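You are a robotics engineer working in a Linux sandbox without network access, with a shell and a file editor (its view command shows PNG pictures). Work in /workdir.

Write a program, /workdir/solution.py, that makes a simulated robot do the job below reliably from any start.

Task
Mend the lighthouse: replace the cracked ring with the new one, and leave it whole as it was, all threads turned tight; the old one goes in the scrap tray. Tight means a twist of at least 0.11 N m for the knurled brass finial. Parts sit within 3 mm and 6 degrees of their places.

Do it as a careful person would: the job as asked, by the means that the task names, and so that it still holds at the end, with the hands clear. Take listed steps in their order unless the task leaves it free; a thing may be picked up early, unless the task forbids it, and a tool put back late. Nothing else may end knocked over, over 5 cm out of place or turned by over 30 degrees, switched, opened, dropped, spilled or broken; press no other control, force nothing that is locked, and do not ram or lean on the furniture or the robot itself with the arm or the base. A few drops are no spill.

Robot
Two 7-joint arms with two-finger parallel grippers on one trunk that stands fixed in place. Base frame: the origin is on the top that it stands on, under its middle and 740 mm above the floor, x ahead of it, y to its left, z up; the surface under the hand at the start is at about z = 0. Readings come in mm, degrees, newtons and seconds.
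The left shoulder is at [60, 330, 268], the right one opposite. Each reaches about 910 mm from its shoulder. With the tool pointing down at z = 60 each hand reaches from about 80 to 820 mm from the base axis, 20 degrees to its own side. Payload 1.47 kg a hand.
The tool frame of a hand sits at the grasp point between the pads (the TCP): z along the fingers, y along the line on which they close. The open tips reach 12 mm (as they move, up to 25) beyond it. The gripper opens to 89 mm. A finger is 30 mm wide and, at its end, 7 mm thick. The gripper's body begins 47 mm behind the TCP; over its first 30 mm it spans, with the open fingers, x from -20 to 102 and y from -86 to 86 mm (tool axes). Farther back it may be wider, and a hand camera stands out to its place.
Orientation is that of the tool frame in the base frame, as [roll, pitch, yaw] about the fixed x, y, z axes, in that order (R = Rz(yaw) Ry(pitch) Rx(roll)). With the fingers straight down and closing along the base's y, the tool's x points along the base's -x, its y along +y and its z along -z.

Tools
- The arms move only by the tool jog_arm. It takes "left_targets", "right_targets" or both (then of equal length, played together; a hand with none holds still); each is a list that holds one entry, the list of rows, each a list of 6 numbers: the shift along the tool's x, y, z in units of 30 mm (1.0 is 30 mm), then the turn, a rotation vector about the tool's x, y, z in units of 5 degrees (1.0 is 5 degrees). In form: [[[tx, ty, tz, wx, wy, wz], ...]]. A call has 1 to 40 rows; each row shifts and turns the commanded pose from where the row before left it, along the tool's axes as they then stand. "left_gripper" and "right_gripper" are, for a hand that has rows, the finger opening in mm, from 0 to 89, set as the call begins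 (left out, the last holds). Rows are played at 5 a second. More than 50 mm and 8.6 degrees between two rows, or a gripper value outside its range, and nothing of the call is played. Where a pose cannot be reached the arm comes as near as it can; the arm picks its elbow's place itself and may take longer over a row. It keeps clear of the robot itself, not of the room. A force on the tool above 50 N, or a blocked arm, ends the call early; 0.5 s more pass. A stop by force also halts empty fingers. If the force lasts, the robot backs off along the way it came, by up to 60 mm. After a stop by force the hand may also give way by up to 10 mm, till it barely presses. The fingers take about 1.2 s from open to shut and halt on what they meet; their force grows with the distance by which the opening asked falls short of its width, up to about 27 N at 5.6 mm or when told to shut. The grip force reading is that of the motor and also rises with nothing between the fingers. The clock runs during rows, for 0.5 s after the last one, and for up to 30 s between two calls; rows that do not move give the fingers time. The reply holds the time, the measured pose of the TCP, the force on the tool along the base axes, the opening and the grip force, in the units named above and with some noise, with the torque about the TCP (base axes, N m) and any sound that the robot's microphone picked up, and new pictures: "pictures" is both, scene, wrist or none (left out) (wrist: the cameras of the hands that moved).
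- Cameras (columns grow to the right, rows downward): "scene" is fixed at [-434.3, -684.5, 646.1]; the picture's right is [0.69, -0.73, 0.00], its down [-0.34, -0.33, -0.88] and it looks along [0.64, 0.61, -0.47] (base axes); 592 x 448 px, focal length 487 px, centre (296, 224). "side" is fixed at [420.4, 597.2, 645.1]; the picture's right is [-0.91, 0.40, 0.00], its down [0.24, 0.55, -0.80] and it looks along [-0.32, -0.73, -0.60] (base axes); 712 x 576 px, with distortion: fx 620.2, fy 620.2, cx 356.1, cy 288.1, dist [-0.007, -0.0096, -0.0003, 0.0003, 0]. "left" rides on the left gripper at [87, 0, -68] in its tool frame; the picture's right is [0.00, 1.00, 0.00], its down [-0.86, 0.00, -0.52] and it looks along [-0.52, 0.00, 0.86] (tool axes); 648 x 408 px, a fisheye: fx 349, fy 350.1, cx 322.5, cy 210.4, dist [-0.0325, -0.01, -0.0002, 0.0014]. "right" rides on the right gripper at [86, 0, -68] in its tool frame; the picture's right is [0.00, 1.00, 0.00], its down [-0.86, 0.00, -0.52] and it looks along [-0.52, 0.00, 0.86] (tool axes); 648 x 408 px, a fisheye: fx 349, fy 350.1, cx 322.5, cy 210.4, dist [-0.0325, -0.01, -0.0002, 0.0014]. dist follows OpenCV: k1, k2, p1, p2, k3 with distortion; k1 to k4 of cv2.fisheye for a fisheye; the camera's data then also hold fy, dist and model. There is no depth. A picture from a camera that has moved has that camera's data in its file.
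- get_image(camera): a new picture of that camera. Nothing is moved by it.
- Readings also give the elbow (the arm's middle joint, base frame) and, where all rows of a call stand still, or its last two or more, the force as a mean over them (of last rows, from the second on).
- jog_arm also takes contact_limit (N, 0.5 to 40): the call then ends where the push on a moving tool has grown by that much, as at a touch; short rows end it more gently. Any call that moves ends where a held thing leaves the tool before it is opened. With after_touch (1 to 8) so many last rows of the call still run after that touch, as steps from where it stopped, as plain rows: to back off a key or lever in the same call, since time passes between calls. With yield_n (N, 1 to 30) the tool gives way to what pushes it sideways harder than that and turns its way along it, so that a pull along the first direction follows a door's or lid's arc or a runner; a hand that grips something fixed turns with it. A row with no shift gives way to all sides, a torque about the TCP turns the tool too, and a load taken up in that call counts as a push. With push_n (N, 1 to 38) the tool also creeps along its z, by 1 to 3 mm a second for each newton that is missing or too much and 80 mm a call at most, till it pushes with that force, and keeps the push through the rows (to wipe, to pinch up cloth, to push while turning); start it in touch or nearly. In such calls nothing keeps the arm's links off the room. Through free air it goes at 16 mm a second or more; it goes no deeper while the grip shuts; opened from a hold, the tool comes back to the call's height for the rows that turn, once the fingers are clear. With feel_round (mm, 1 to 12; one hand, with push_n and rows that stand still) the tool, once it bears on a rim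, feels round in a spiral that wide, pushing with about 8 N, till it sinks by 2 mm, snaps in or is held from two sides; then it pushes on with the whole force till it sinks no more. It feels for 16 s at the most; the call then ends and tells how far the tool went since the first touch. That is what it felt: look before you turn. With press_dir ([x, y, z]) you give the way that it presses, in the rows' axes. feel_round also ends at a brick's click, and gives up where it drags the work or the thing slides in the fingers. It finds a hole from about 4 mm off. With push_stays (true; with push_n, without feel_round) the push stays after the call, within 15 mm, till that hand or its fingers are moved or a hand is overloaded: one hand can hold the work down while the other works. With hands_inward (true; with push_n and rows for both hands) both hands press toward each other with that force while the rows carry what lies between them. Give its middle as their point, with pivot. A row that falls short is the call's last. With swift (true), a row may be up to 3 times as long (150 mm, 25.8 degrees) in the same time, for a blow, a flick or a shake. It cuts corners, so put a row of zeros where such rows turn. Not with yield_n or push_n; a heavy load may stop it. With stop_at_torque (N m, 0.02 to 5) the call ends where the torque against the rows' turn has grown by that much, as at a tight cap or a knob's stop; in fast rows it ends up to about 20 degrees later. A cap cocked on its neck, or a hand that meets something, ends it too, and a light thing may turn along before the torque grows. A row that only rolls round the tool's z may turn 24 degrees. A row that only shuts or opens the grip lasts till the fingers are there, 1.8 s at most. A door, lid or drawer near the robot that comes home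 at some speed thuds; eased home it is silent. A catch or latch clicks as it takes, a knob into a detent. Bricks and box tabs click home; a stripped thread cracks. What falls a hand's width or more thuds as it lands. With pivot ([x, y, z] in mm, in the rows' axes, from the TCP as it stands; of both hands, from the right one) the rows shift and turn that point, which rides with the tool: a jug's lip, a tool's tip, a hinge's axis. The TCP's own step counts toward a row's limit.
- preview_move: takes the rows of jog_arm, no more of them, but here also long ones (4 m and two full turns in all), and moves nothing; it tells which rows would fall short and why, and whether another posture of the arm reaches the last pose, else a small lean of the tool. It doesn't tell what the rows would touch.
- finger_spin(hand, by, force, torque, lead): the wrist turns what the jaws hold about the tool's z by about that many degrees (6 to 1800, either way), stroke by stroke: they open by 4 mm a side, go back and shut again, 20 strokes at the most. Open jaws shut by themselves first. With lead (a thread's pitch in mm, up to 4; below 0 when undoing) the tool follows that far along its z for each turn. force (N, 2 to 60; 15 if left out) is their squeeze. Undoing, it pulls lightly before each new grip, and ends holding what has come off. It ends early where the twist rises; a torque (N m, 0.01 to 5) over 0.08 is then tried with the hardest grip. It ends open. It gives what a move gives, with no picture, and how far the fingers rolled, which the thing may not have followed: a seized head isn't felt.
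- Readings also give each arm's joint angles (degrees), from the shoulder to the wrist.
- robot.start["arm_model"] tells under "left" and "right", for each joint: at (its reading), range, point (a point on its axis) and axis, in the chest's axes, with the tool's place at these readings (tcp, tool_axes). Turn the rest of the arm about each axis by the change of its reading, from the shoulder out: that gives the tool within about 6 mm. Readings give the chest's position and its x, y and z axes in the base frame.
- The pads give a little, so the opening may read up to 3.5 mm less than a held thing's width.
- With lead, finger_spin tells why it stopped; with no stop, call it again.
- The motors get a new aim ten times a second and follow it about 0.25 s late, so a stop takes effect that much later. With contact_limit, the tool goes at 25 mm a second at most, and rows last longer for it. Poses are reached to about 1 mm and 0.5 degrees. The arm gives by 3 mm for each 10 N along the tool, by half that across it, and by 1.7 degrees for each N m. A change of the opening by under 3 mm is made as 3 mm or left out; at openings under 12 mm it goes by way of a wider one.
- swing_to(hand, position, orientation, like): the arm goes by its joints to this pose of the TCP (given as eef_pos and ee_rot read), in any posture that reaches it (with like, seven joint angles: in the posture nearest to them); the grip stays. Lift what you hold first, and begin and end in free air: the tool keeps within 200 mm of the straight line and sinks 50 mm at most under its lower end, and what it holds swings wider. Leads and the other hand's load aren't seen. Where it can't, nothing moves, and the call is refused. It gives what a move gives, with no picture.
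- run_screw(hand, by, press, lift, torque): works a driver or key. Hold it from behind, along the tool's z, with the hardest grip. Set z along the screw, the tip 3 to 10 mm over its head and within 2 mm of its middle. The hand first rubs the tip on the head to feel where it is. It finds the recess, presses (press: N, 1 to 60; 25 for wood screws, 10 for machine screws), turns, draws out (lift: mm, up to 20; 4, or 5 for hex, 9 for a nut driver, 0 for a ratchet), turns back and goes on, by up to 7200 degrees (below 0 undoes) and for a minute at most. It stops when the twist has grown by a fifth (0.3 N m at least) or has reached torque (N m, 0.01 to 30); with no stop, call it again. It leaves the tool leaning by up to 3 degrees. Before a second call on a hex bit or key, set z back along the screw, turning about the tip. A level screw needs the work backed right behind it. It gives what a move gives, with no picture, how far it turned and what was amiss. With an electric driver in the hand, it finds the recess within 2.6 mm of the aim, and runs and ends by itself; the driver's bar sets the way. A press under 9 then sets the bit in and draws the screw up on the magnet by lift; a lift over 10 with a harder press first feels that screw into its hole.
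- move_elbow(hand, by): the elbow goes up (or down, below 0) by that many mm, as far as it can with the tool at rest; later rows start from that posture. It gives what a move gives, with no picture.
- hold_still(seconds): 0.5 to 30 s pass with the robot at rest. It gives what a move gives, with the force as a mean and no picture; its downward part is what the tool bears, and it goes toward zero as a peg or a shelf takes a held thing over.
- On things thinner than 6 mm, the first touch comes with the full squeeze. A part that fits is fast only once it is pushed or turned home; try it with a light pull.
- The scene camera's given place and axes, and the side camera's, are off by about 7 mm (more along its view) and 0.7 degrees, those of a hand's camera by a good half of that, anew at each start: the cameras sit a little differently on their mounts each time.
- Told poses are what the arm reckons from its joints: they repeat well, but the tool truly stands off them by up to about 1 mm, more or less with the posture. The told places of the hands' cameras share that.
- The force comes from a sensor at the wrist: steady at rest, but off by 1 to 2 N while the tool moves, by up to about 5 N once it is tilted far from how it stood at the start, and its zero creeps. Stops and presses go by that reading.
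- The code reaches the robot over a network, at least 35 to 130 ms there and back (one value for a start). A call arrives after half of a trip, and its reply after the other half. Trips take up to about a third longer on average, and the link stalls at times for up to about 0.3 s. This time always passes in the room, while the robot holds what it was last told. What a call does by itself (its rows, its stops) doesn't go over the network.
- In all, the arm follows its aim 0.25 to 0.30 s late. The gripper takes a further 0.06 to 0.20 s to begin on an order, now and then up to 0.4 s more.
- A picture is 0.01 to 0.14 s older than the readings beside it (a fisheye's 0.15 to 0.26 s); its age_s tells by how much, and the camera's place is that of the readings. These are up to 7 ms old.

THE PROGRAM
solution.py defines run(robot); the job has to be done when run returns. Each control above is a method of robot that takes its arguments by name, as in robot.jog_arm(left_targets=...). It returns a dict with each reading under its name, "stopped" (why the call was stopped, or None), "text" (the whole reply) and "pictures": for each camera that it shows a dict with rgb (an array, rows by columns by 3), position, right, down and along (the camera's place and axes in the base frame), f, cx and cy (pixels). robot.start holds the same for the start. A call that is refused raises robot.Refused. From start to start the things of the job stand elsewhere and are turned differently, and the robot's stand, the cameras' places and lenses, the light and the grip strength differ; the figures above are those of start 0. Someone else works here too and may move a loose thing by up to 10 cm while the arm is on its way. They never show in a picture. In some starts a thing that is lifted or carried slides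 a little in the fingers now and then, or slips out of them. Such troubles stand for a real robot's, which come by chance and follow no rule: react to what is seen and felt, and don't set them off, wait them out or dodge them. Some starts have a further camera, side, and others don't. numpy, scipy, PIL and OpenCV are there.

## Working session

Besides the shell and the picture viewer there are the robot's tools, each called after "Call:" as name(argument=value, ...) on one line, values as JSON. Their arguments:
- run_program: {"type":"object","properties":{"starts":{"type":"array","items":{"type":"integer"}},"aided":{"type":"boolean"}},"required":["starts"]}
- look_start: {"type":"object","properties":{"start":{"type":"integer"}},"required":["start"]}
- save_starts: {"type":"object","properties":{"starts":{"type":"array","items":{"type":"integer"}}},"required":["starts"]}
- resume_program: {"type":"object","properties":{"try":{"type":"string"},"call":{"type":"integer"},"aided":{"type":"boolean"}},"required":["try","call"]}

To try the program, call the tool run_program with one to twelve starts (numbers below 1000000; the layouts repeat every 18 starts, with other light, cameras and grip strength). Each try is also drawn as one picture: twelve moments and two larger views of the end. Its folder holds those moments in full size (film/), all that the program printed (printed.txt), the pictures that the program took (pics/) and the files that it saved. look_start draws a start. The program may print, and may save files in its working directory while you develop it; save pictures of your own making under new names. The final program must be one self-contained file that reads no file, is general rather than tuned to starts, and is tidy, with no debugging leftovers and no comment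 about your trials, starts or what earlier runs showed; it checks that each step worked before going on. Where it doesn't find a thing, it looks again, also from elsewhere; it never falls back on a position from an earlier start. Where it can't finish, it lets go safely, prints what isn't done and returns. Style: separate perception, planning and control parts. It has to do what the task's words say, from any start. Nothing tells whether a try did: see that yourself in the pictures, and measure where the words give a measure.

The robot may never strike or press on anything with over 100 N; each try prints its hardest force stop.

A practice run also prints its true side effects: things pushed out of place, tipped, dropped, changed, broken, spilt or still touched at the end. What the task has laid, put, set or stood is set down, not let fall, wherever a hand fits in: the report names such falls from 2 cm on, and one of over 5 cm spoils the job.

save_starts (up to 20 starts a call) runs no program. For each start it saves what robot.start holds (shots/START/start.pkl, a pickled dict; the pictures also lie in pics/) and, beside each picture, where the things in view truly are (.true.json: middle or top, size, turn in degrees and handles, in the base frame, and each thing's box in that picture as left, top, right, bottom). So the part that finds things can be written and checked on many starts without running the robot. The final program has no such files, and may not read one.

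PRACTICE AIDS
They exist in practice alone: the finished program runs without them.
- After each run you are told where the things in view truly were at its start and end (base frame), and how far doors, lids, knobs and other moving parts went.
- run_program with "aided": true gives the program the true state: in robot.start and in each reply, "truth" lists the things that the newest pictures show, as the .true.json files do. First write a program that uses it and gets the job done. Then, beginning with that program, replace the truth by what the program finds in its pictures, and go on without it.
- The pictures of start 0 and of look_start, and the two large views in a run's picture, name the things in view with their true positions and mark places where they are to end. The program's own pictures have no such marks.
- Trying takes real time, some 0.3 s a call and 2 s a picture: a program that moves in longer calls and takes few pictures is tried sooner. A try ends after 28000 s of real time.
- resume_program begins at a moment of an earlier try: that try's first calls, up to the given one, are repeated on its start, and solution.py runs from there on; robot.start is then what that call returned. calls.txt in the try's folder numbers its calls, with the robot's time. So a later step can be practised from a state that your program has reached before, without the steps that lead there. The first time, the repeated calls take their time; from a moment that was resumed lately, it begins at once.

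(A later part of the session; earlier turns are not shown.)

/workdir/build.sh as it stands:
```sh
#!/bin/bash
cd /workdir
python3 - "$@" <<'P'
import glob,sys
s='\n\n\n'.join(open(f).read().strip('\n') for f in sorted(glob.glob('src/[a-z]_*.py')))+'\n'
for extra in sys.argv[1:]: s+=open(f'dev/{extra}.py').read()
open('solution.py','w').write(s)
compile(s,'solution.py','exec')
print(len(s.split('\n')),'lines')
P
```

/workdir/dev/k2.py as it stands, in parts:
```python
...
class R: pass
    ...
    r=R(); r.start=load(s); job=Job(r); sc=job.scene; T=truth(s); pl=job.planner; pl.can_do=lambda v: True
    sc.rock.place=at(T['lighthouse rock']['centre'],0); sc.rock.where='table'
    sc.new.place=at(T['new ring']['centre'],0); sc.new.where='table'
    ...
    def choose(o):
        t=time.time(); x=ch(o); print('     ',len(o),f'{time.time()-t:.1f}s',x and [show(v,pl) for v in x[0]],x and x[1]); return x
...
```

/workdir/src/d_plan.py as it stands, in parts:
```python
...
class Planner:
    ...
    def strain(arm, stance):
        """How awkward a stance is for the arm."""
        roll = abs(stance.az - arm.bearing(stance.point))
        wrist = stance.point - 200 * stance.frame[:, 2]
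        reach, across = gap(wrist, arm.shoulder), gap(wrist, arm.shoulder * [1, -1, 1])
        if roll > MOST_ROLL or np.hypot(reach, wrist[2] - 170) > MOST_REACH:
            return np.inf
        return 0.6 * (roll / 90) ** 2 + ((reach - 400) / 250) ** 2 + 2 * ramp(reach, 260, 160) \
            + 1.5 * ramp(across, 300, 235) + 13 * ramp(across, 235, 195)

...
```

```bash
cd /workdir && sed -i 's/+ 13 \* ramp(across, 235, 195)/+ 18 * ramp(across, 235, 195)/' src/d_plan.py && sed -i "s/at(T\['lighthouse rock'\]\['centre'\],0)/at(T.get('lighthouse rock',{'centre':(190,-100)})['centre'],0)/" dev/k2.py && python3 dev/k2.py 0 1 2 6 8 10 5
```

```text
== layout 0 [ 140. -150.    0.] [ 93. -13.   0.]
      90 1.2s ['l [ 140. -150.] roll 100 tilt 0 sw 0.0 c 2.3+0.0'] 2.0
finial      46 1.3s ['r [ 140. -150.] roll -90 tilt 0 sw 180 c 2.5+12.4'] 62.0
gallery      58 1.6s ['r [ 140. -150.] roll -10 tilt 0 sw 0.0 c 1.9+13.7'] 60.5
cracked ring      1302 3.1s ['r [ 140. -150.] roll 140 tilt -30 sw 0.0 c 1.7+2.8', 'r [106. 160.] roll 20 tilt -30 sw 0.0 c 0.4+0.0'] 0.5
new ring      493 0.2s ['r [ 93. -13.] roll -90 tilt 20 sw 0.0 c 1.6+0.0', 'l [ 140. -150.] roll -20 tilt -30 sw 0.0 c 0.0+0.0'] 4.5
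== layout 1 [ 190. -100.    0.] [136. -13.   0.]
      90 0.4s ['l [ 190. -100.] roll 0 tilt 0 sw 0.0 c 0.9+0.0'] 2.0
finial      46 0.2s ['l [ 190. -100.] roll -90 tilt 0 sw 180 c 1.5+0.0'] 62.0
gallery      58 0.0s ['l [ 190. -100.] roll 0 tilt 0 sw 0.0 c 0.9+0.0'] 60.5
cracked ring      1653 2.8s ['r [ 190. -100.] roll 140 tilt -30 sw 0.0 c 1.5+0.7', 'r [200. 200.] roll 40 tilt -30 sw 0.0 c 0.3+0.0'] 2.0
new ring      544 0.5s ['l [136. -13.] roll 50 tilt 0 sw 0.0 c 3.5+0.0', 'l [ 190. -100.] roll 0 tilt -30 sw 0.0 c 0.1+0.0'] 4.5
== layout 2 [219. 134.   0.] [103. 112.   0.]
      90 0.8s ['r [219. 134.] roll 0 tilt 0 sw 0.0 c 1.2+0.0'] 2.0
finial      46 0.4s ['r [219. 134.] roll -90 tilt 0 sw 180 c 1.8+0.0'] 62.0
gallery      58 0.0s ['r [219. 134.] roll 0 tilt 0 sw 0.0 c 1.2+0.0'] 60.5
cracked ring      1508 2.6s ['r [219. 134.] roll 10 tilt -30 sw 0.0 c 0.0+0.0', 'l [ 107. -166.] roll -30 tilt -30 sw 0.0 c 0.6+0.0'] 4.5
new ring      1605 0.1s ['r [103. 112.] roll 60 tilt -30 sw 0.0 c 3.9+0.0', 'r [219. 134.] roll 70 tilt -30 sw 0.0 c 0.4+0.0'] 0.5
== layout 6 [240. 250.   0.] [270. 378.   0.]
      85 0.3s ['l [240. 250.] roll 0 tilt 0 sw 0.0 c 1.6+0.0'] 2.0
finial      46 1.3s ['l [240. 250.] roll -70 tilt 0 sw 180 c 3.0+11.4'] 62.0
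gallery      58 1.5s ['l [240. 250.] roll 110 tilt 0 sw 0.0 c 2.8+12.7'] 60.5
cracked ring      709 2.3s ['l [240. 250.] roll -140 tilt -30 sw 0.0 c 1.8+3.1', 'l [210. 540.] roll 80 tilt -30 sw 0.0 c 0.9+0.0'] 0.5
new ring      1615 1.3s ['l [270. 378.] roll 40 tilt 20 sw 0.0 c 0.3+0.0', 'r [240. 250.] roll 30 tilt -30 sw 0.0 c 1.1+0.0'] 4.5
== layout 8 [240. 150.   0.] [184. 237.   0.]
      90 0.3s ['l [240. 150.] roll 0 tilt 0 sw 0.0 c 0.9+0.0'] 2.0
finial      46 0.3s ['r [240. 150.] roll -90 tilt 0 sw 180 c 1.9+0.0'] 62.0
gallery      58 0.0s ['r [240. 150.] roll 0 tilt 0 sw 0.0 c 1.3+0.0'] 60.5
cracked ring      1102 2.0s ['r [240. 150.] roll 10 tilt -30 sw 0.0 c 0.0+0.0', 'l [175. 476.] roll 130 tilt -30 sw 0.0 c 1.6+0.6'] 4.5
new ring      786 0.5s ['r [184. 237.] roll 60 tilt -20 sw 0.0 c 6.7+0.0', 'r [240. 150.] roll 10 tilt -30 sw 0.0 c 0.0+0.0'] 4.5
== layout 10 [290. 276.   0.] [244. 142.   0.]
      74 0.3s ['l [290. 276.] roll 0 tilt 0 sw 0.0 c 0.9+0.0'] 2.0
finial      46 0.5s ['r [290. 276.] roll -90 tilt 0 sw 180 c 3.1+0.0'] 62.0
gallery      58 0.3s ['r [290. 276.] roll 0 tilt 0 sw 0.0 c 2.5+0.0'] 60.5
cracked ring      1456 0.3s ['r [290. 276.] roll 30 tilt -30 sw 0.0 c 0.6+0.0', 'r [ 70. 156.] roll 30 tilt -30 sw 0.0 c 0.8+0.0'] 0.5
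new ring      2081 0.1s ['r [244. 142.] roll 30 tilt -30 sw 0.0 c 0.1+0.0', 'r [290. 276.] roll 30 tilt -30 sw 0.0 c 0.6+0.0'] 0.5
== layout 5 [ 190. -100.    0.] [246.  26.   0.]
      90 0.4s ['r [ 190. -100.] roll 0 tilt 0 sw 0.0 c 0.8+0.0'] 2.0
finial      46 0.2s ['l [ 190. -100.] roll -90 tilt 0 sw 180 c 1.5+0.0'] 62.0
gallery      58 0.0s ['l [ 190. -100.] roll 0 tilt 0 sw 0.0 c 0.9+0.0'] 60.5
cracked ring      1479 3.0s ['l [ 190. -100.] roll 0 tilt -30 sw 0.0 c 0.1+0.0', 'r [206. 245.] roll 50 tilt -30 sw 0.0 c 1.1+0.0'] 4.5
new ring      2216 0.2s ['l [246.  26.] roll -70 tilt -30 sw 0.0 c 0.5+0.0', 'l [ 190. -100.] roll 30 tilt -30 sw 0.0 c 0.1+0.0'] 0.5
```

```bash
cd /workdir && ./build.sh log
```

```text
1778 lines
```

Call:
run_program(starts=[0,1,2,3,5,6,8,10,14,15,16,17], aided=true)

```text
start 0: the program ran to its end; ended at 771 s after 410 calls; force stops 0; side effects: none; picture: runs/026_start0/film.png
truly, at the start (base frame, mm): new ring middle [93.0, -13.0, 15.0], turned -164.0 degrees; railed gallery middle [140.0, -150.0, 92.0], turned -90.0 degrees; lighthouse lantern middle [140.0, -150.0, 103.0], turned -90.0 degrees; lighthouse roof middle [140.0, -150.0, 127.0], turned -90.0 degrees; knurled brass finial middle [140.0, -150.0, 148.0], turned -90.0 degrees; cracked ring middle [140.0, -150.0, 67.0], turned -90.0 degrees; mayak scrap top [106.0, 160.0, 4.0], turned -55.0 degrees; leaflet middle [464.0, -373.0, 133.0], turned -101.0 degrees; lighthouse rock middle [140.0, -150.0, 73.0], turned -90.0 degrees
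truly, at the end (base frame, mm): new ring middle [140.0, -149.0, 67.0], turned -89.0 degrees; railed gallery middle [140.0, -149.0, 92.0], turned -90.0 degrees; lighthouse lantern middle [140.0, -149.0, 103.0], turned -90.0 degrees; lighthouse roof middle [140.0, -150.0, 127.0], turned -90.0 degrees; knurled brass finial middle [140.0, -150.0, 148.0], turned 75.0 degrees; cracked ring middle [106.0, 160.0, 19.0], turned 177.0 degrees; mayak scrap top [106.0, 160.0, 4.0], turned -55.0 degrees; leaflet middle [464.0, -373.0, 133.0], turned -101.0 degrees; paint pot middle [535.0, 350.0, 26.0], turned -60.0 degrees; glue bottle middle [545.0, 250.0, 60.0], turned -90.0 degrees
The finial bore a twist of 0.15 N m.
The lighthouse is mended.
calls 410 pics 52 real 901

start 1: the program ran to its end; ended at 719 s after 449 calls; force stops 1, the hardest at 74 N; side effects: none; picture: runs/026_start1/film.png
truly, at the start (base frame, mm): new ring middle [136.0, -13.0, 15.0], turned -21.0 degrees; railed gallery middle [190.0, -100.0, 92.0], turned -90.0 degrees; lighthouse lantern middle [190.0, -100.0, 103.0], turned -90.0 degrees; lighthouse roof middle [190.0, -100.0, 127.0], turned -90.0 degrees; knurled brass finial middle [190.0, -100.0, 148.0], turned -90.0 degrees; cracked ring middle [190.0, -100.0, 67.0], turned -90.0 degrees; mayak scrap top [98.0, 125.0, 4.0], turned 166.0 degrees; leaflet middle [508.0, -251.0, 133.0], turned -99.0 degrees; glue bottle middle [595.0, 300.0, 60.0], turned -90.0 degrees
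truly, at the end (base frame, mm): new ring middle [190.0, -101.0, 67.0], turned 180.0 degrees; railed gallery middle [191.0, -100.0, 92.0], turned -90.0 degrees; lighthouse lantern middle [191.0, -100.0, 103.0], turned -89.0 degrees; lighthouse roof middle [190.0, -101.0, 127.0], turned -88.0 degrees; knurled brass finial middle [286.0, 54.0, -9.0], turned -120.0 degrees; cracked ring middle [98.0, 126.0, 19.0], turned 156.0 degrees; mayak scrap top [98.0, 125.0, 4.0], turned 166.0 degrees; leaflet middle [508.0, -251.0, 133.0], turned -99.0 degrees; glue bottle middle [595.0, 300.0, 60.0], turned -90.0 degrees; paint pot middle [585.0, 400.0, 26.0], turned -60.0 degrees
Trying again: the cracked ring has left the fingers.
Trying again: the gallery is not where it was.
Trying again: the finial has left the fingers.
Trying again: the left arm was stopped on its way.
Giving up: row 1 steps farther than a row can; nothing moved.
Trying again: the left arm fell short.
Not done: the finial is not on the lighthouse; the finial has not been tightened.
calls 448 pics 62 real 783

start 2: the program ran to its end; ended at 708 s after 371 calls; force stops 0; side effects: none; picture: runs/026_start2/film.png
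truly, at the start (base frame, mm): new ring middle [103.0, 112.0, 15.0], turned 68.0 degrees; railed gallery middle [219.0, 134.0, 92.0], turned 45.0 degrees; lighthouse lantern middle [219.0, 134.0, 103.0], turned 45.0 degrees; lighthouse roof middle [219.0, 134.0, 127.0], turned 45.0 degrees; knurled brass finial middle [219.0, 134.0, 148.0], turned 45.0 degrees; cracked ring middle [219.0, 134.0, 67.0], turned 45.0 degrees; mayak scrap top [107.0, -166.0, 4.0], turned 65.0 degrees; leaflet middle [378.0, 495.0, 133.0], turned 50.0 degrees; lighthouse rock middle [219.0, 134.0, 73.0], turned 45.0 degrees
truly, at the end (base frame, mm): new ring middle [219.0, 134.0, 67.0], turned 46.0 degrees; railed gallery middle [219.0, 134.0, 92.0], turned 45.0 degrees; lighthouse lantern middle [219.0, 134.0, 103.0], turned 45.0 degrees; lighthouse roof middle [219.0, 134.0, 127.0], turned 45.0 degrees; knurled brass finial middle [219.0, 134.0, 148.0], turned 40.0 degrees; cracked ring middle [108.0, -166.0, 19.0], turned 177.0 degrees; mayak scrap top [107.0, -166.0, 4.0], turned 65.0 degrees; leaflet middle [378.0, 495.0, 133.0], turned 50.0 degrees
Trying again: the gallery is not where it was.
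The finial bore a twist of 0.15 N m.
The lighthouse is mended.
calls 371 pics 50 real 792

start 3: the program ran to its end; ended at 792 s after 414 calls; force stops 0; side effects: none; picture: runs/026_start3/film.png
truly, at the start (base frame, mm): new ring middle [198.0, 76.0, 15.0], turned -116.0 degrees; railed gallery middle [240.0, -50.0, 92.0], turned -90.0 degrees; lighthouse lantern middle [240.0, -50.0, 103.0], turned -90.0 degrees; lighthouse roof middle [240.0, -50.0, 127.0], turned -90.0 degrees; knurled brass finial middle [240.0, -50.0, 148.0], turned -90.0 degrees; cracked ring middle [240.0, -50.0, 67.0], turned -90.0 degrees; mayak scrap top [194.0, 274.0, 4.0], turned -105.0 degrees; leaflet middle [468.0, -180.0, 133.0], turned -99.0 degrees; lighthouse rock middle [240.0, -50.0, 73.0], turned -90.0 degrees; scrap tray middle [194.0, 274.0, 13.0], turned -105.0 degrees; glue bottle middle [645.0, 350.0, 60.0], turned -90.0 degrees
truly, at the end (base frame, mm): new ring middle [240.0, -49.0, 67.0], turned 2.0 degrees; railed gallery middle [239.0, -50.0, 92.0], turned -91.0 degrees; lighthouse lantern middle [239.0, -49.0, 103.0], turned -91.0 degrees; lighthouse roof middle [239.0, -49.0, 127.0], turned -90.0 degrees; knurled brass finial middle [239.0, -50.0, 148.0], turned -86.0 degrees; cracked ring middle [194.0, 274.0, 19.0], turned -147.0 degrees; mayak scrap top [194.0, 274.0, 4.0], turned -105.0 degrees; leaflet middle [468.0, -180.0, 133.0], turned -99.0 degrees; glue bottle middle [645.0, 350.0, 60.0], turned -90.0 degrees
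Trying again: the new ring is not where it was.
The finial bore a twist of 0.15 N m.
The lighthouse is mended.
calls 414 pics 55 real 906

start 5: the program ran to its end; ended at 690 s after 361 calls; force stops 0; side effects: none; picture: runs/026_start5/film.png
truly, at the start (base frame, mm): new ring middle [246.0, 26.0, 15.0], turned 131.0 degrees; railed gallery middle [190.0, -100.0, 92.0], turned -90.0 degrees; lighthouse lantern middle [190.0, -100.0, 103.0], turned -90.0 degrees; lighthouse roof middle [190.0, -100.0, 127.0], turned -90.0 degrees; knurled brass finial middle [190.0, -100.0, 148.0], turned -90.0 degrees; cracked ring middle [190.0, -100.0, 67.0], turned -90.0 degrees; mayak scrap top [206.0, 245.0, 4.0], turned -118.0 degrees; leaflet middle [467.0, -394.0, 133.0], turned -90.0 degrees; lighthouse rock middle [190.0, -100.0, 73.0], turned -90.0 degrees
truly, at the end (base frame, mm): new ring middle [190.0, -101.0, 67.0], turned 177.0 degrees; railed gallery middle [191.0, -101.0, 92.0], turned -90.0 degrees; lighthouse lantern middle [190.0, -101.0, 103.0], turned -90.0 degrees; lighthouse roof middle [191.0, -100.0, 127.0], turned -89.0 degrees; knurled brass finial middle [190.0, -100.0, 148.0], turned 82.0 degrees; cracked ring middle [206.0, 245.0, 19.0], turned 84.0 degrees; mayak scrap top [206.0, 245.0, 4.0], turned -118.0 degrees; leaflet middle [467.0, -394.0, 133.0], turned -90.0 degrees; glue bottle middle [595.0, 300.0, 60.0], turned -90.0 degrees; paint pot middle [585.0, 400.0, 26.0], turned -60.0 degrees
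The finial bore a twist of 0.15 N m.
The lighthouse is mended.
calls 361 pics 46 real 793

start 6: the program ran to its end; ended at 860 s after 449 calls; force stops 0; side effects: none; picture: runs/026_start6/film.png
truly, at the start (base frame, mm): new ring middle [270.0, 378.0, 15.0], turned 126.0 degrees; railed gallery middle [240.0, 250.0, 92.0], turned -90.0 degrees; lighthouse lantern middle [240.0, 250.0, 103.0], turned -90.0 degrees; lighthouse roof middle [240.0, 250.0, 127.0], turned -90.0 degrees; knurled brass finial middle [240.0, 250.0, 148.0], turned -90.0 degrees; cracked ring middle [240.0, 250.0, 67.0], turned -90.0 degrees; mayak scrap top [210.0, 540.0, 4.0], turned -85.0 degrees; leaflet middle [467.0, -3.0, 133.0], turned -78.0 degrees; scrap tray middle [210.0, 540.0, 13.0], turned -85.0 degrees; lighthouse rock middle [240.0, 250.0, 73.0], turned -90.0 degrees; glue bottle middle [645.0, 650.0, 60.0], turned -90.0 degrees
truly, at the end (base frame, mm): new ring middle [239.0, 249.0, 67.0], turned -179.0 degrees; railed gallery middle [240.0, 249.0, 92.0], turned -90.0 degrees; lighthouse lantern middle [240.0, 249.0, 103.0], turned -91.0 degrees; lighthouse roof middle [240.0, 249.0, 127.0], turned -91.0 degrees; knurled brass finial middle [240.0, 250.0, 148.0], turned 83.0 degrees; cracked ring middle [210.0, 541.0, 19.0], turned -74.0 degrees; mayak scrap top [210.0, 540.0, 4.0], turned -85.0 degrees; scrap tray middle [210.0, 540.0, 13.0], turned -85.0 degrees
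The finial bore a twist of 0.15 N m.
The lighthouse is mended.
calls 449 pics 61 real 945

start 8: the program ran to its end; ended at 936 s after 494 calls; force stops 0; side effects: none; picture: runs/026_start8/film.png
truly, at the start (base frame, mm): new ring middle [184.0, 237.0, 15.0], turned -43.0 degrees; railed gallery middle [240.0, 150.0, 92.0], turned -90.0 degrees; lighthouse lantern middle [240.0, 150.0, 103.0], turned -90.0 degrees; lighthouse roof middle [240.0, 150.0, 127.0], turned -90.0 degrees; knurled brass finial middle [240.0, 150.0, 148.0], turned -90.0 degrees; cracked ring middle [240.0, 150.0, 67.0], turned -90.0 degrees; mayak scrap top [175.0, 476.0, 4.0], turned -85.0 degrees; leaflet middle [534.0, -88.0, 133.0], turned -98.0 degrees; lighthouse rock middle [240.0, 150.0, 73.0], turned -90.0 degrees; scrap tray middle [175.0, 476.0, 13.0], turned -85.0 degrees
truly, at the end (base frame, mm): new ring middle [239.0, 150.0, 67.0], turned 90.0 degrees; railed gallery middle [240.0, 150.0, 92.0], turned -90.0 degrees; lighthouse lantern middle [240.0, 150.0, 103.0], turned -90.0 degrees; lighthouse roof middle [240.0, 150.0, 127.0], turned -90.0 degrees; knurled brass finial middle [240.0, 150.0, 148.0], turned 76.0 degrees; cracked ring middle [174.0, 475.0, 19.0], turned 48.0 degrees; mayak scrap top [175.0, 476.0, 4.0], turned -85.0 degrees; leaflet middle [534.0, -88.0, 133.0], turned -98.0 degrees
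Trying again: the hand touched something on its way down.
Trying again: the lantern is not where it was.
The finial bore a twist of 0.15 N m.
The lighthouse is mended.
calls 494 pics 67 real 985

start 10: the program ran to its end; ended at 711 s after 368 calls; force stops 0; side effects: none; picture: runs/026_start10/film.png
truly, at the start (base frame, mm): new ring middle [244.0, 142.0, 15.0], turned 5.0 degrees; railed gallery middle [290.0, 276.0, 92.0], turned 45.0 degrees; lighthouse lantern middle [290.0, 276.0, 103.0], turned 45.0 degrees; lighthouse roof middle [290.0, 276.0, 127.0], turned 45.0 degrees; knurled brass finial middle [290.0, 276.0, 148.0], turned 45.0 degrees; cracked ring middle [290.0, 276.0, 67.0], turned 45.0 degrees; mayak scrap top [70.0, 156.0, 4.0], turned 27.0 degrees; lighthouse rock middle [290.0, 276.0, 73.0], turned 45.0 degrees; leaflet middle [381.0, 675.0, 133.0], turned 60.0 degrees
truly, at the end (base frame, mm): new ring middle [290.0, 276.0, 67.0], turned 47.0 degrees; railed gallery middle [290.0, 276.0, 92.0], turned 45.0 degrees; lighthouse lantern middle [290.0, 276.0, 103.0], turned 45.0 degrees; lighthouse roof middle [290.0, 275.0, 127.0], turned 46.0 degrees; knurled brass finial middle [290.0, 276.0, 148.0], turned -142.0 degrees; cracked ring middle [71.0, 156.0, 19.0], turned 84.0 degrees; mayak scrap top [70.0, 156.0, 4.0], turned 27.0 degrees; leaflet middle [381.0, 675.0, 133.0], turned 60.0 degrees
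The finial bore a twist of 0.15 N m.
The lighthouse is mended.
calls 368 pics 46 real 800

start 14: the program ran to its end; ended at 731 s after 385 calls; force stops 0; side effects: none; picture: runs/026_start14/film.png
truly, at the start (base frame, mm): new ring middle [126.0, 61.0, 15.0], turned -158.0 degrees; railed gallery middle [190.0, -100.0, 92.0], turned -90.0 degrees; lighthouse lantern middle [190.0, -100.0, 103.0], turned -90.0 degrees; lighthouse roof middle [190.0, -100.0, 127.0], turned -90.0 degrees; knurled brass finial middle [190.0, -100.0, 148.0], turned -90.0 degrees; cracked ring middle [190.0, -100.0, 67.0], turned -90.0 degrees; mayak scrap top [317.0, 170.0, 4.0], turned -53.0 degrees; leaflet middle [490.0, -311.0, 133.0], turned -108.0 degrees; scrap tray middle [317.0, 170.0, 13.0], turned -53.0 degrees; lighthouse rock middle [190.0, -100.0, 73.0], turned -90.0 degrees; glue bottle middle [595.0, 300.0, 60.0], turned -90.0 degrees
truly, at the end (base frame, mm): new ring middle [190.0, -100.0, 67.0], turned 180.0 degrees; railed gallery middle [190.0, -101.0, 92.0], turned -90.0 degrees; lighthouse lantern middle [190.0, -101.0, 103.0], turned -85.0 degrees; lighthouse roof middle [190.0, -100.0, 127.0], turned -90.0 degrees; knurled brass finial middle [190.0, -100.0, 148.0], turned 79.0 degrees; cracked ring middle [316.0, 170.0, 19.0], turned 14.0 degrees; mayak scrap top [317.0, 170.0, 4.0], turned -53.0 degrees; leaflet middle [490.0, -311.0, 133.0], turned -108.0 degrees; glue bottle middle [595.0, 300.0, 60.0], turned -90.0 degrees; paint pot middle [585.0, 400.0, 26.0], turned -60.0 degrees; scrap tray middle [317.0, 170.0, 13.0], turned -53.0 degrees
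Trying again: the new ring has left the fingers.
The finial bore a twist of 0.15 N m.
The lighthouse is mended.
calls 385 pics 50 real 866

start 15: the program ran to its end; ended at 748 s after 403 calls; force stops 0; side effects: none; picture: runs/026_start15/film.png
truly, at the start (base frame, mm): new ring middle [140.0, 67.0, 15.0], turned -4.0 degrees; railed gallery middle [190.0, -100.0, 92.0], turned -90.0 degrees; lighthouse lantern middle [190.0, -100.0, 103.0], turned -90.0 degrees; lighthouse roof middle [190.0, -100.0, 127.0], turned -90.0 degrees; knurled brass finial middle [190.0, -100.0, 148.0], turned -90.0 degrees; cracked ring middle [190.0, -100.0, 67.0], turned -90.0 degrees; mayak scrap top [309.0, 123.0, 4.0], turned -57.0 degrees; leaflet middle [524.0, -293.0, 133.0], turned -94.0 degrees; scrap tray middle [309.0, 123.0, 13.0], turned -57.0 degrees
truly, at the end (base frame, mm): new ring middle [190.0, -101.0, 67.0], turned 3.0 degrees; railed gallery middle [191.0, -101.0, 92.0], turned -87.0 degrees; lighthouse lantern middle [190.0, -100.0, 103.0], turned -87.0 degrees; lighthouse roof middle [191.0, -101.0, 127.0], turned -90.0 degrees; knurled brass finial middle [190.0, -100.0, 148.0], turned 168.0 degrees; cracked ring middle [309.0, 122.0, 19.0], turned -138.0 degrees; mayak scrap top [309.0, 123.0, 4.0], turned -57.0 degrees; leaflet middle [524.0, -293.0, 133.0], turned -94.0 degrees; glue bottle middle [595.0, 300.0, 60.0], turned -90.0 degrees; paint pot middle [585.0, 400.0, 26.0], turned -60.0 degrees
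Trying again: the cracked ring has left the fingers.
The finial bore a twist of 0.15 N m.
The lighthouse is mended.
calls 403 pics 49 real 854

start 16: the program ran to its end; ended at 723 s after 414 calls; force stops 0; side effects: none; picture: runs/026_start16/film.png
truly, at the start (base frame, mm): new ring middle [285.0, 103.0, 15.0], turned -78.0 degrees; railed gallery middle [240.0, -50.0, 92.0], turned -90.0 degrees; lighthouse lantern middle [240.0, -50.0, 103.0], turned -90.0 degrees; lighthouse roof middle [240.0, -50.0, 127.0], turned -90.0 degrees; knurled brass finial middle [240.0, -50.0, 148.0], turned -90.0 degrees; cracked ring middle [240.0, -50.0, 67.0], turned -90.0 degrees; mayak scrap top [142.0, 134.0, 4.0], turned -81.0 degrees; leaflet middle [528.0, -284.0, 133.0], turned -95.0 degrees; scrap tray middle [142.0, 134.0, 13.0], turned -81.0 degrees; lighthouse rock middle [240.0, -50.0, 73.0], turned -90.0 degrees; glue bottle middle [645.0, 350.0, 60.0], turned -90.0 degrees
truly, at the end (base frame, mm): new ring middle [240.0, -50.0, 67.0], turned -89.0 degrees; railed gallery middle [240.0, -51.0, 92.0], turned -90.0 degrees; lighthouse lantern middle [240.0, -51.0, 103.0], turned -89.0 degrees; lighthouse roof middle [240.0, -50.0, 127.0], turned -91.0 degrees; knurled brass finial middle [240.0, -50.0, 148.0], turned -94.0 degrees; cracked ring middle [143.0, 133.0, 19.0], turned -162.0 degrees; mayak scrap top [142.0, 134.0, 4.0], turned -81.0 degrees; leaflet middle [528.0, -284.0, 133.0], turned -95.0 degrees; glue bottle middle [645.0, 350.0, 60.0], turned -90.0 degrees
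Trying again: the lantern is not where it was.
Trying again: the lantern is not where it was.
Trying again: the lantern is not where it was.
The finial bore a twist of 0.15 N m.
The lighthouse is mended.
calls 414 pics 58 real 813

start 17: the program ran to its end; ended at 682 s after 358 calls; force stops 0; side effects: none; picture: runs/026_start17/film.png
truly, at the start (base frame, mm): new ring middle [244.0, 77.0, 15.0], turned -56.0 degrees; railed gallery middle [240.0, -50.0, 92.0], turned -90.0 degrees; lighthouse lantern middle [240.0, -50.0, 103.0], turned -90.0 degrees; lighthouse roof middle [240.0, -50.0, 127.0], turned -90.0 degrees; knurled brass finial middle [240.0, -50.0, 148.0], turned -90.0 degrees; cracked ring middle [240.0, -50.0, 67.0], turned -90.0 degrees; mayak scrap top [220.0, 241.0, 4.0], turned -97.0 degrees; leaflet middle [462.0, -241.0, 133.0], turned -100.0 degrees; lighthouse rock middle [240.0, -50.0, 73.0], turned -90.0 degrees; scrap tray middle [220.0, 241.0, 13.0], turned -97.0 degrees
truly, at the end (base frame, mm): new ring middle [240.0, -49.0, 67.0], turned -90.0 degrees; railed gallery middle [239.0, -50.0, 92.0], turned -93.0 degrees; lighthouse lantern middle [240.0, -50.0, 103.0], turned -91.0 degrees; lighthouse roof middle [240.0, -50.0, 127.0], turned -97.0 degrees; knurled brass finial middle [240.0, -50.0, 148.0], turned -90.0 degrees; cracked ring middle [220.0, 241.0, 19.0], turned -146.0 degrees; mayak scrap top [220.0, 241.0, 4.0], turned -97.0 degrees; leaflet middle [462.0, -241.0, 133.0], turned -100.0 degrees; glue bottle middle [645.0, 350.0, 60.0], turned -90.0 degrees; scrap tray middle [220.0, 241.0, 13.0], turned -97.0 degrees
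The finial bore a twist of 0.15 N m.
The lighthouse is mended.
calls 358 pics 46 real 762
```

```bash
cd /workdir && ls && wc -l src/*.py && cat src/a_head.py src/b_models.py
```

```text
build.sh
dev
lg.sh
pics
runs
shots
solution.py
src
start0
tools.py
v
   61 src/a_head.py
  164 src/b_models.py
  441 src/c_see.py
  370 src/d_plan.py
  175 src/e_arm.py
  462 src/f_job.py
 1673 total
"""Mend the lighthouse: swap the cracked ring for the new one and screw the finial tight.

The file has four parts: the models of the things, perception, planning and control.
Lengths are in mm and angles in degrees, in the base frame unless a name says otherwise.
"""
import heapq
from dataclasses import dataclass, replace

import cv2
import numpy as np
from scipy.optimize import least_squares
from scipy.spatial.transform import Rotation

UP = np.array([0.0, 0.0, 1.0])


class Trouble(Exception):
    """A step did not work out."""


def wrap(angle, period=360.0):
    return (angle + period / 2) % period - period / 2


def heading(angle):
    """Level unit vector (or vectors) at this azimuth."""
    a = np.radians(angle)
    return np.stack([np.cos(a), np.sin(a), np.zeros_like(a)], -1)


def azimuth(v):
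    return np.degrees(np.arctan2(v[..., 1], v[..., 0]))


def unit(v):
    return v / np.maximum(np.linalg.norm(v, axis=-1, keepdims=True), 1e-9)


def at(xy, z):
    return np.array([xy[0], xy[1], z], float)


def gap(a, b):
    """Level distance between two places."""
    return float(np.hypot(a[0] - b[0], a[1] - b[1]))


def circle(radius, z=0.0, n=48):
    return radius * heading(np.arange(n) * 360.0 / n) + z * UP


def turned(angle):
    return Rotation.from_euler('z', angle, degrees=True).as_matrix()


def frame_along(axis):
    """A rotation whose z is this axis."""
    side = unit(np.cross([0.0, 1.0, 0.0] if abs(axis[1]) < 0.9 else [1.0, 0.0, 0.0], axis))
    return np.column_stack([side, np.cross(axis, side), axis])


# ======================================================================================
# Models of the things
# ======================================================================================

@dataclass(frozen=True)
class Shape:
    """A round thing as the camera sees it; profiles are (radius, height) pairs."""
    colour: str
    profile: tuple            # outline of the coloured body
    marks: tuple = ()         # circles that show on its top
    framed: bool = False      # pale trim lies round the colour, so its edges are told by hue
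    flats: tuple = (0, 0)     # half lengths of the straight sides of an oblong thing
    bare: float = 0.0         # radius within which the colour is missing

    @property
    def radius(self):
        return max(r for r, _ in self.profile) + min(self.flats)

    @property
    def height(self):
        return max(z for _, z in self.profile)

    def body(self):
        points = np.vstack([circle(r, z, 90) for r, z in self.profile])
        return points + np.sign(points) * at(self.flats, 0)


@dataclass(frozen=True)
class Kind:
    """A part of the lighthouse and the way in which it is held."""
    shape: Shape
    seat: float               # height of its underside in the finished lighthouse
    width: float              # finger opening when it is held
    grip: tuple               # middle of its underside in the tool frame: x, z
    tilt: float = 0.0         # lean of the hand while the part is upright
    period: float = 360.0     # turn after which it looks the same
    spare: float = 16.0       # how much wider than it the fingers open to take it
    leans: tuple = ()         # of the hand, for shallow grips that get it out of a tight spot


SEA = Shape('blue', ((69.9, 9.8),), bare=56)
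TRAY = Shape('grey', ((8, 25),), framed=True, flats=(57, 47))
RING = Kind(Shape('red', ((27.5, 0), (23.5, 30)), ((23.5, 30), (3.5, 30))),
            seat=52, width=52.5, grip=(-7.5, 29.9), tilt=-30, period=90, spare=20, leans=(0, -20, 20))
GALLERY = Kind(Shape('dark', ((26, 0), (28.8, 2.3), (28.6, 20)), ((3.5, 7.4),)),
               seat=82, width=57.5, grip=(0, 24.4))
LANTERN = Kind(Shape('yellow', ((17.3, 4.8), (16.8, 28)), ((16.8, 28), (3.5, 28)), framed=True),
               seat=89, width=34.9, grip=(0, 39.4))
ROOF = Kind(Shape('green', ((23.9, 0), (23.9, 9), (6, 20)), ((23.9, 9), (3.5, 20))),
            seat=117, width=47.7, grip=(0, 24.7))
FINIAL = Kind(Shape('yellow', ((11.2, 4.1), (11.2, 14.1), (0.3, 22)), ((11.2, 14.1),)),
              seat=137, width=22.9, grip=(0, 27.5))

ROCK_STEPS = ((75, 12), (57, 26))           # radius and height of its rim and of its island
ROD_TOP = 146.0
THREAD_PITCH, THREAD_START = 1.0, 143.0     # the finial's underside lies there before it is screwed on
TIGHT = 0.11                  # N m
TRAY_FLOOR = 4.0
WINDOW_HEIGHTS = np.arange(12.0, 18.5)


def hand_frame(az, tilt):
    """Tool axes with the fingers down and the camera toward az; tilt leans the wrist that way."""
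    return Rotation.from_euler('yxz', [-tilt, 180, az], degrees=True).as_matrix()


@dataclass(frozen=True)
class Stance:
    """A pose of the tool. az is not wrapped: less the arm's bearing, it is the wrist's roll."""
    point: np.ndarray
    az: float
    tilt: float = 0.0

    @property
    def frame(self):
        return hand_frame(self.az, self.tilt)

    def shifted(self, by):
        return replace(self, point=self.point + by)

    def at_height(self, z):
        return replace(self, point=at(self.point, z))


@dataclass(frozen=True)
class Hold:
    """How a part lies in the fingers."""
    offset: np.ndarray        # middle of its underside, in the tool frame
    tilt: float               # lean of the hand at which the part is upright

    @staticmethod
    def usual(kind):
        return Hold(np.array([kind.grip[0], 0, kind.grip[1]]), kind.tilt)

    @staticmethod
    def shallow(kind, tilt):
        """With the finger tips high enough to pass over the rim of the rock."""
        tips = ROCK_STEPS[0][1] + 2 + 15 * abs(np.sin(np.radians(tilt)))
        return Hold(tip_reach(kind.width) * UP - tips * hand_frame(0, tilt)[2], tilt)

    def clears_rod(self, kind):
        """Whether the rod's tip misses the palm while the part is on its seat."""
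        x, _, z = self.offset + (ROD_TOP - kind.seat) * hand_frame(0, self.tilt)[2]
        return z > -46 or x > 32

    def pose(self, origin, frame):
        """Origin and axes of the part, given those of the tool."""
        return origin + frame @ self.offset, frame @ hand_frame(0, self.tilt).T

    def stance(self, place, az):
        """The stance in which the part stands upright at this place."""
        return Stance(place - hand_frame(az, self.tilt) @ self.offset, az, self.tilt)


def tip_reach(opening):
    """How far the finger tips stand out beyond the TCP."""
    return 12.7 + 55 * (np.sqrt(1 - ((opening / 2 - 8.9) / 55) ** 2) - 0.7643)


def finger_pieces(opening):
    """Corners of the fingers and their links in the tool frame, as convex pieces."""
    tip = tip_reach(opening)
    pad = ((15, 0, tip), (15, 8, tip), (15, 0, tip - 42), (15, 11, tip - 42))
    shank = ((9, 8, tip - 8), (11, 20, tip - 38), (11, 0, -47), (11, 22, -47))
    link = ((13, 0, tip - 42), (13, 24, tip - 42), (13, 0, -47), (13, 44, -47))
    return [np.array([[sx * x, side * (opening / 2 + out), z] for x, out, z in piece for sx in (-1, 1)])
            for piece in (pad, shank, link) for side in (-1, 1)]


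def box_points(xs, ys, zs, spacing=22.0):
    lines = [np.linspace(low, high, int(np.ceil((high - low) / spacing)) + 1) for low, high in (xs, ys, zs)]
    return np.stack(np.meshgrid(*lines), -1).reshape(-1, 3)


def hand_points(opening):
    """Points that span the fingers, the gripper, its camera and the wrist, in the tool frame."""
    return np.vstack(finger_pieces(opening)
                     + [box_points((-20, 20), (-86, 86), (-47, -47)), box_points((40, 104), (-32, 32), (-77, -50))]
                     + [circle(50, z, 12) for z in (-95, -140, -190, -250)])


@dataclass(frozen=True)
class Block:
    """Something that the hand keeps clear of: an upright cylinder or a rounded box."""
    place: np.ndarray         # middle of its underside
    radius: float
    height: float
    flats: tuple = (0, 0)
    yaw: float = 0.0

    def level_distance(self, points):
        q = (points - self.place) @ turned(self.yaw) if self.yaw else points - self.place
        return np.linalg.norm(np.maximum(abs(q[..., :2]) - self.flats, 0), axis=-1) - self.radius

    def distance(self, points):
        level = self.level_distance(points)
        upright = abs(points[..., 2] - self.place[2] - self.height / 2) - self.height / 2
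        return np.hypot(np.maximum(level, 0), np.maximum(upright, 0)) + np.minimum(np.maximum(level, upright), 0)


SHOULDERS = {'left': at((60, 330), 0), 'right': at((60, -330), 0)}
ROBOT_BLOCKS = [Block(at((0, 0), 0), 45, 80), Block(at((-18, 0), 80), 4, 20, (92, 24))] \
    + [Block(at((-9 - 18 * k, 0), 100 + 75 * k), 20, 75) for k in range(4)] \
    + [Block(shoulder, 62, 330) for shoulder in SHOULDERS.values()]
```

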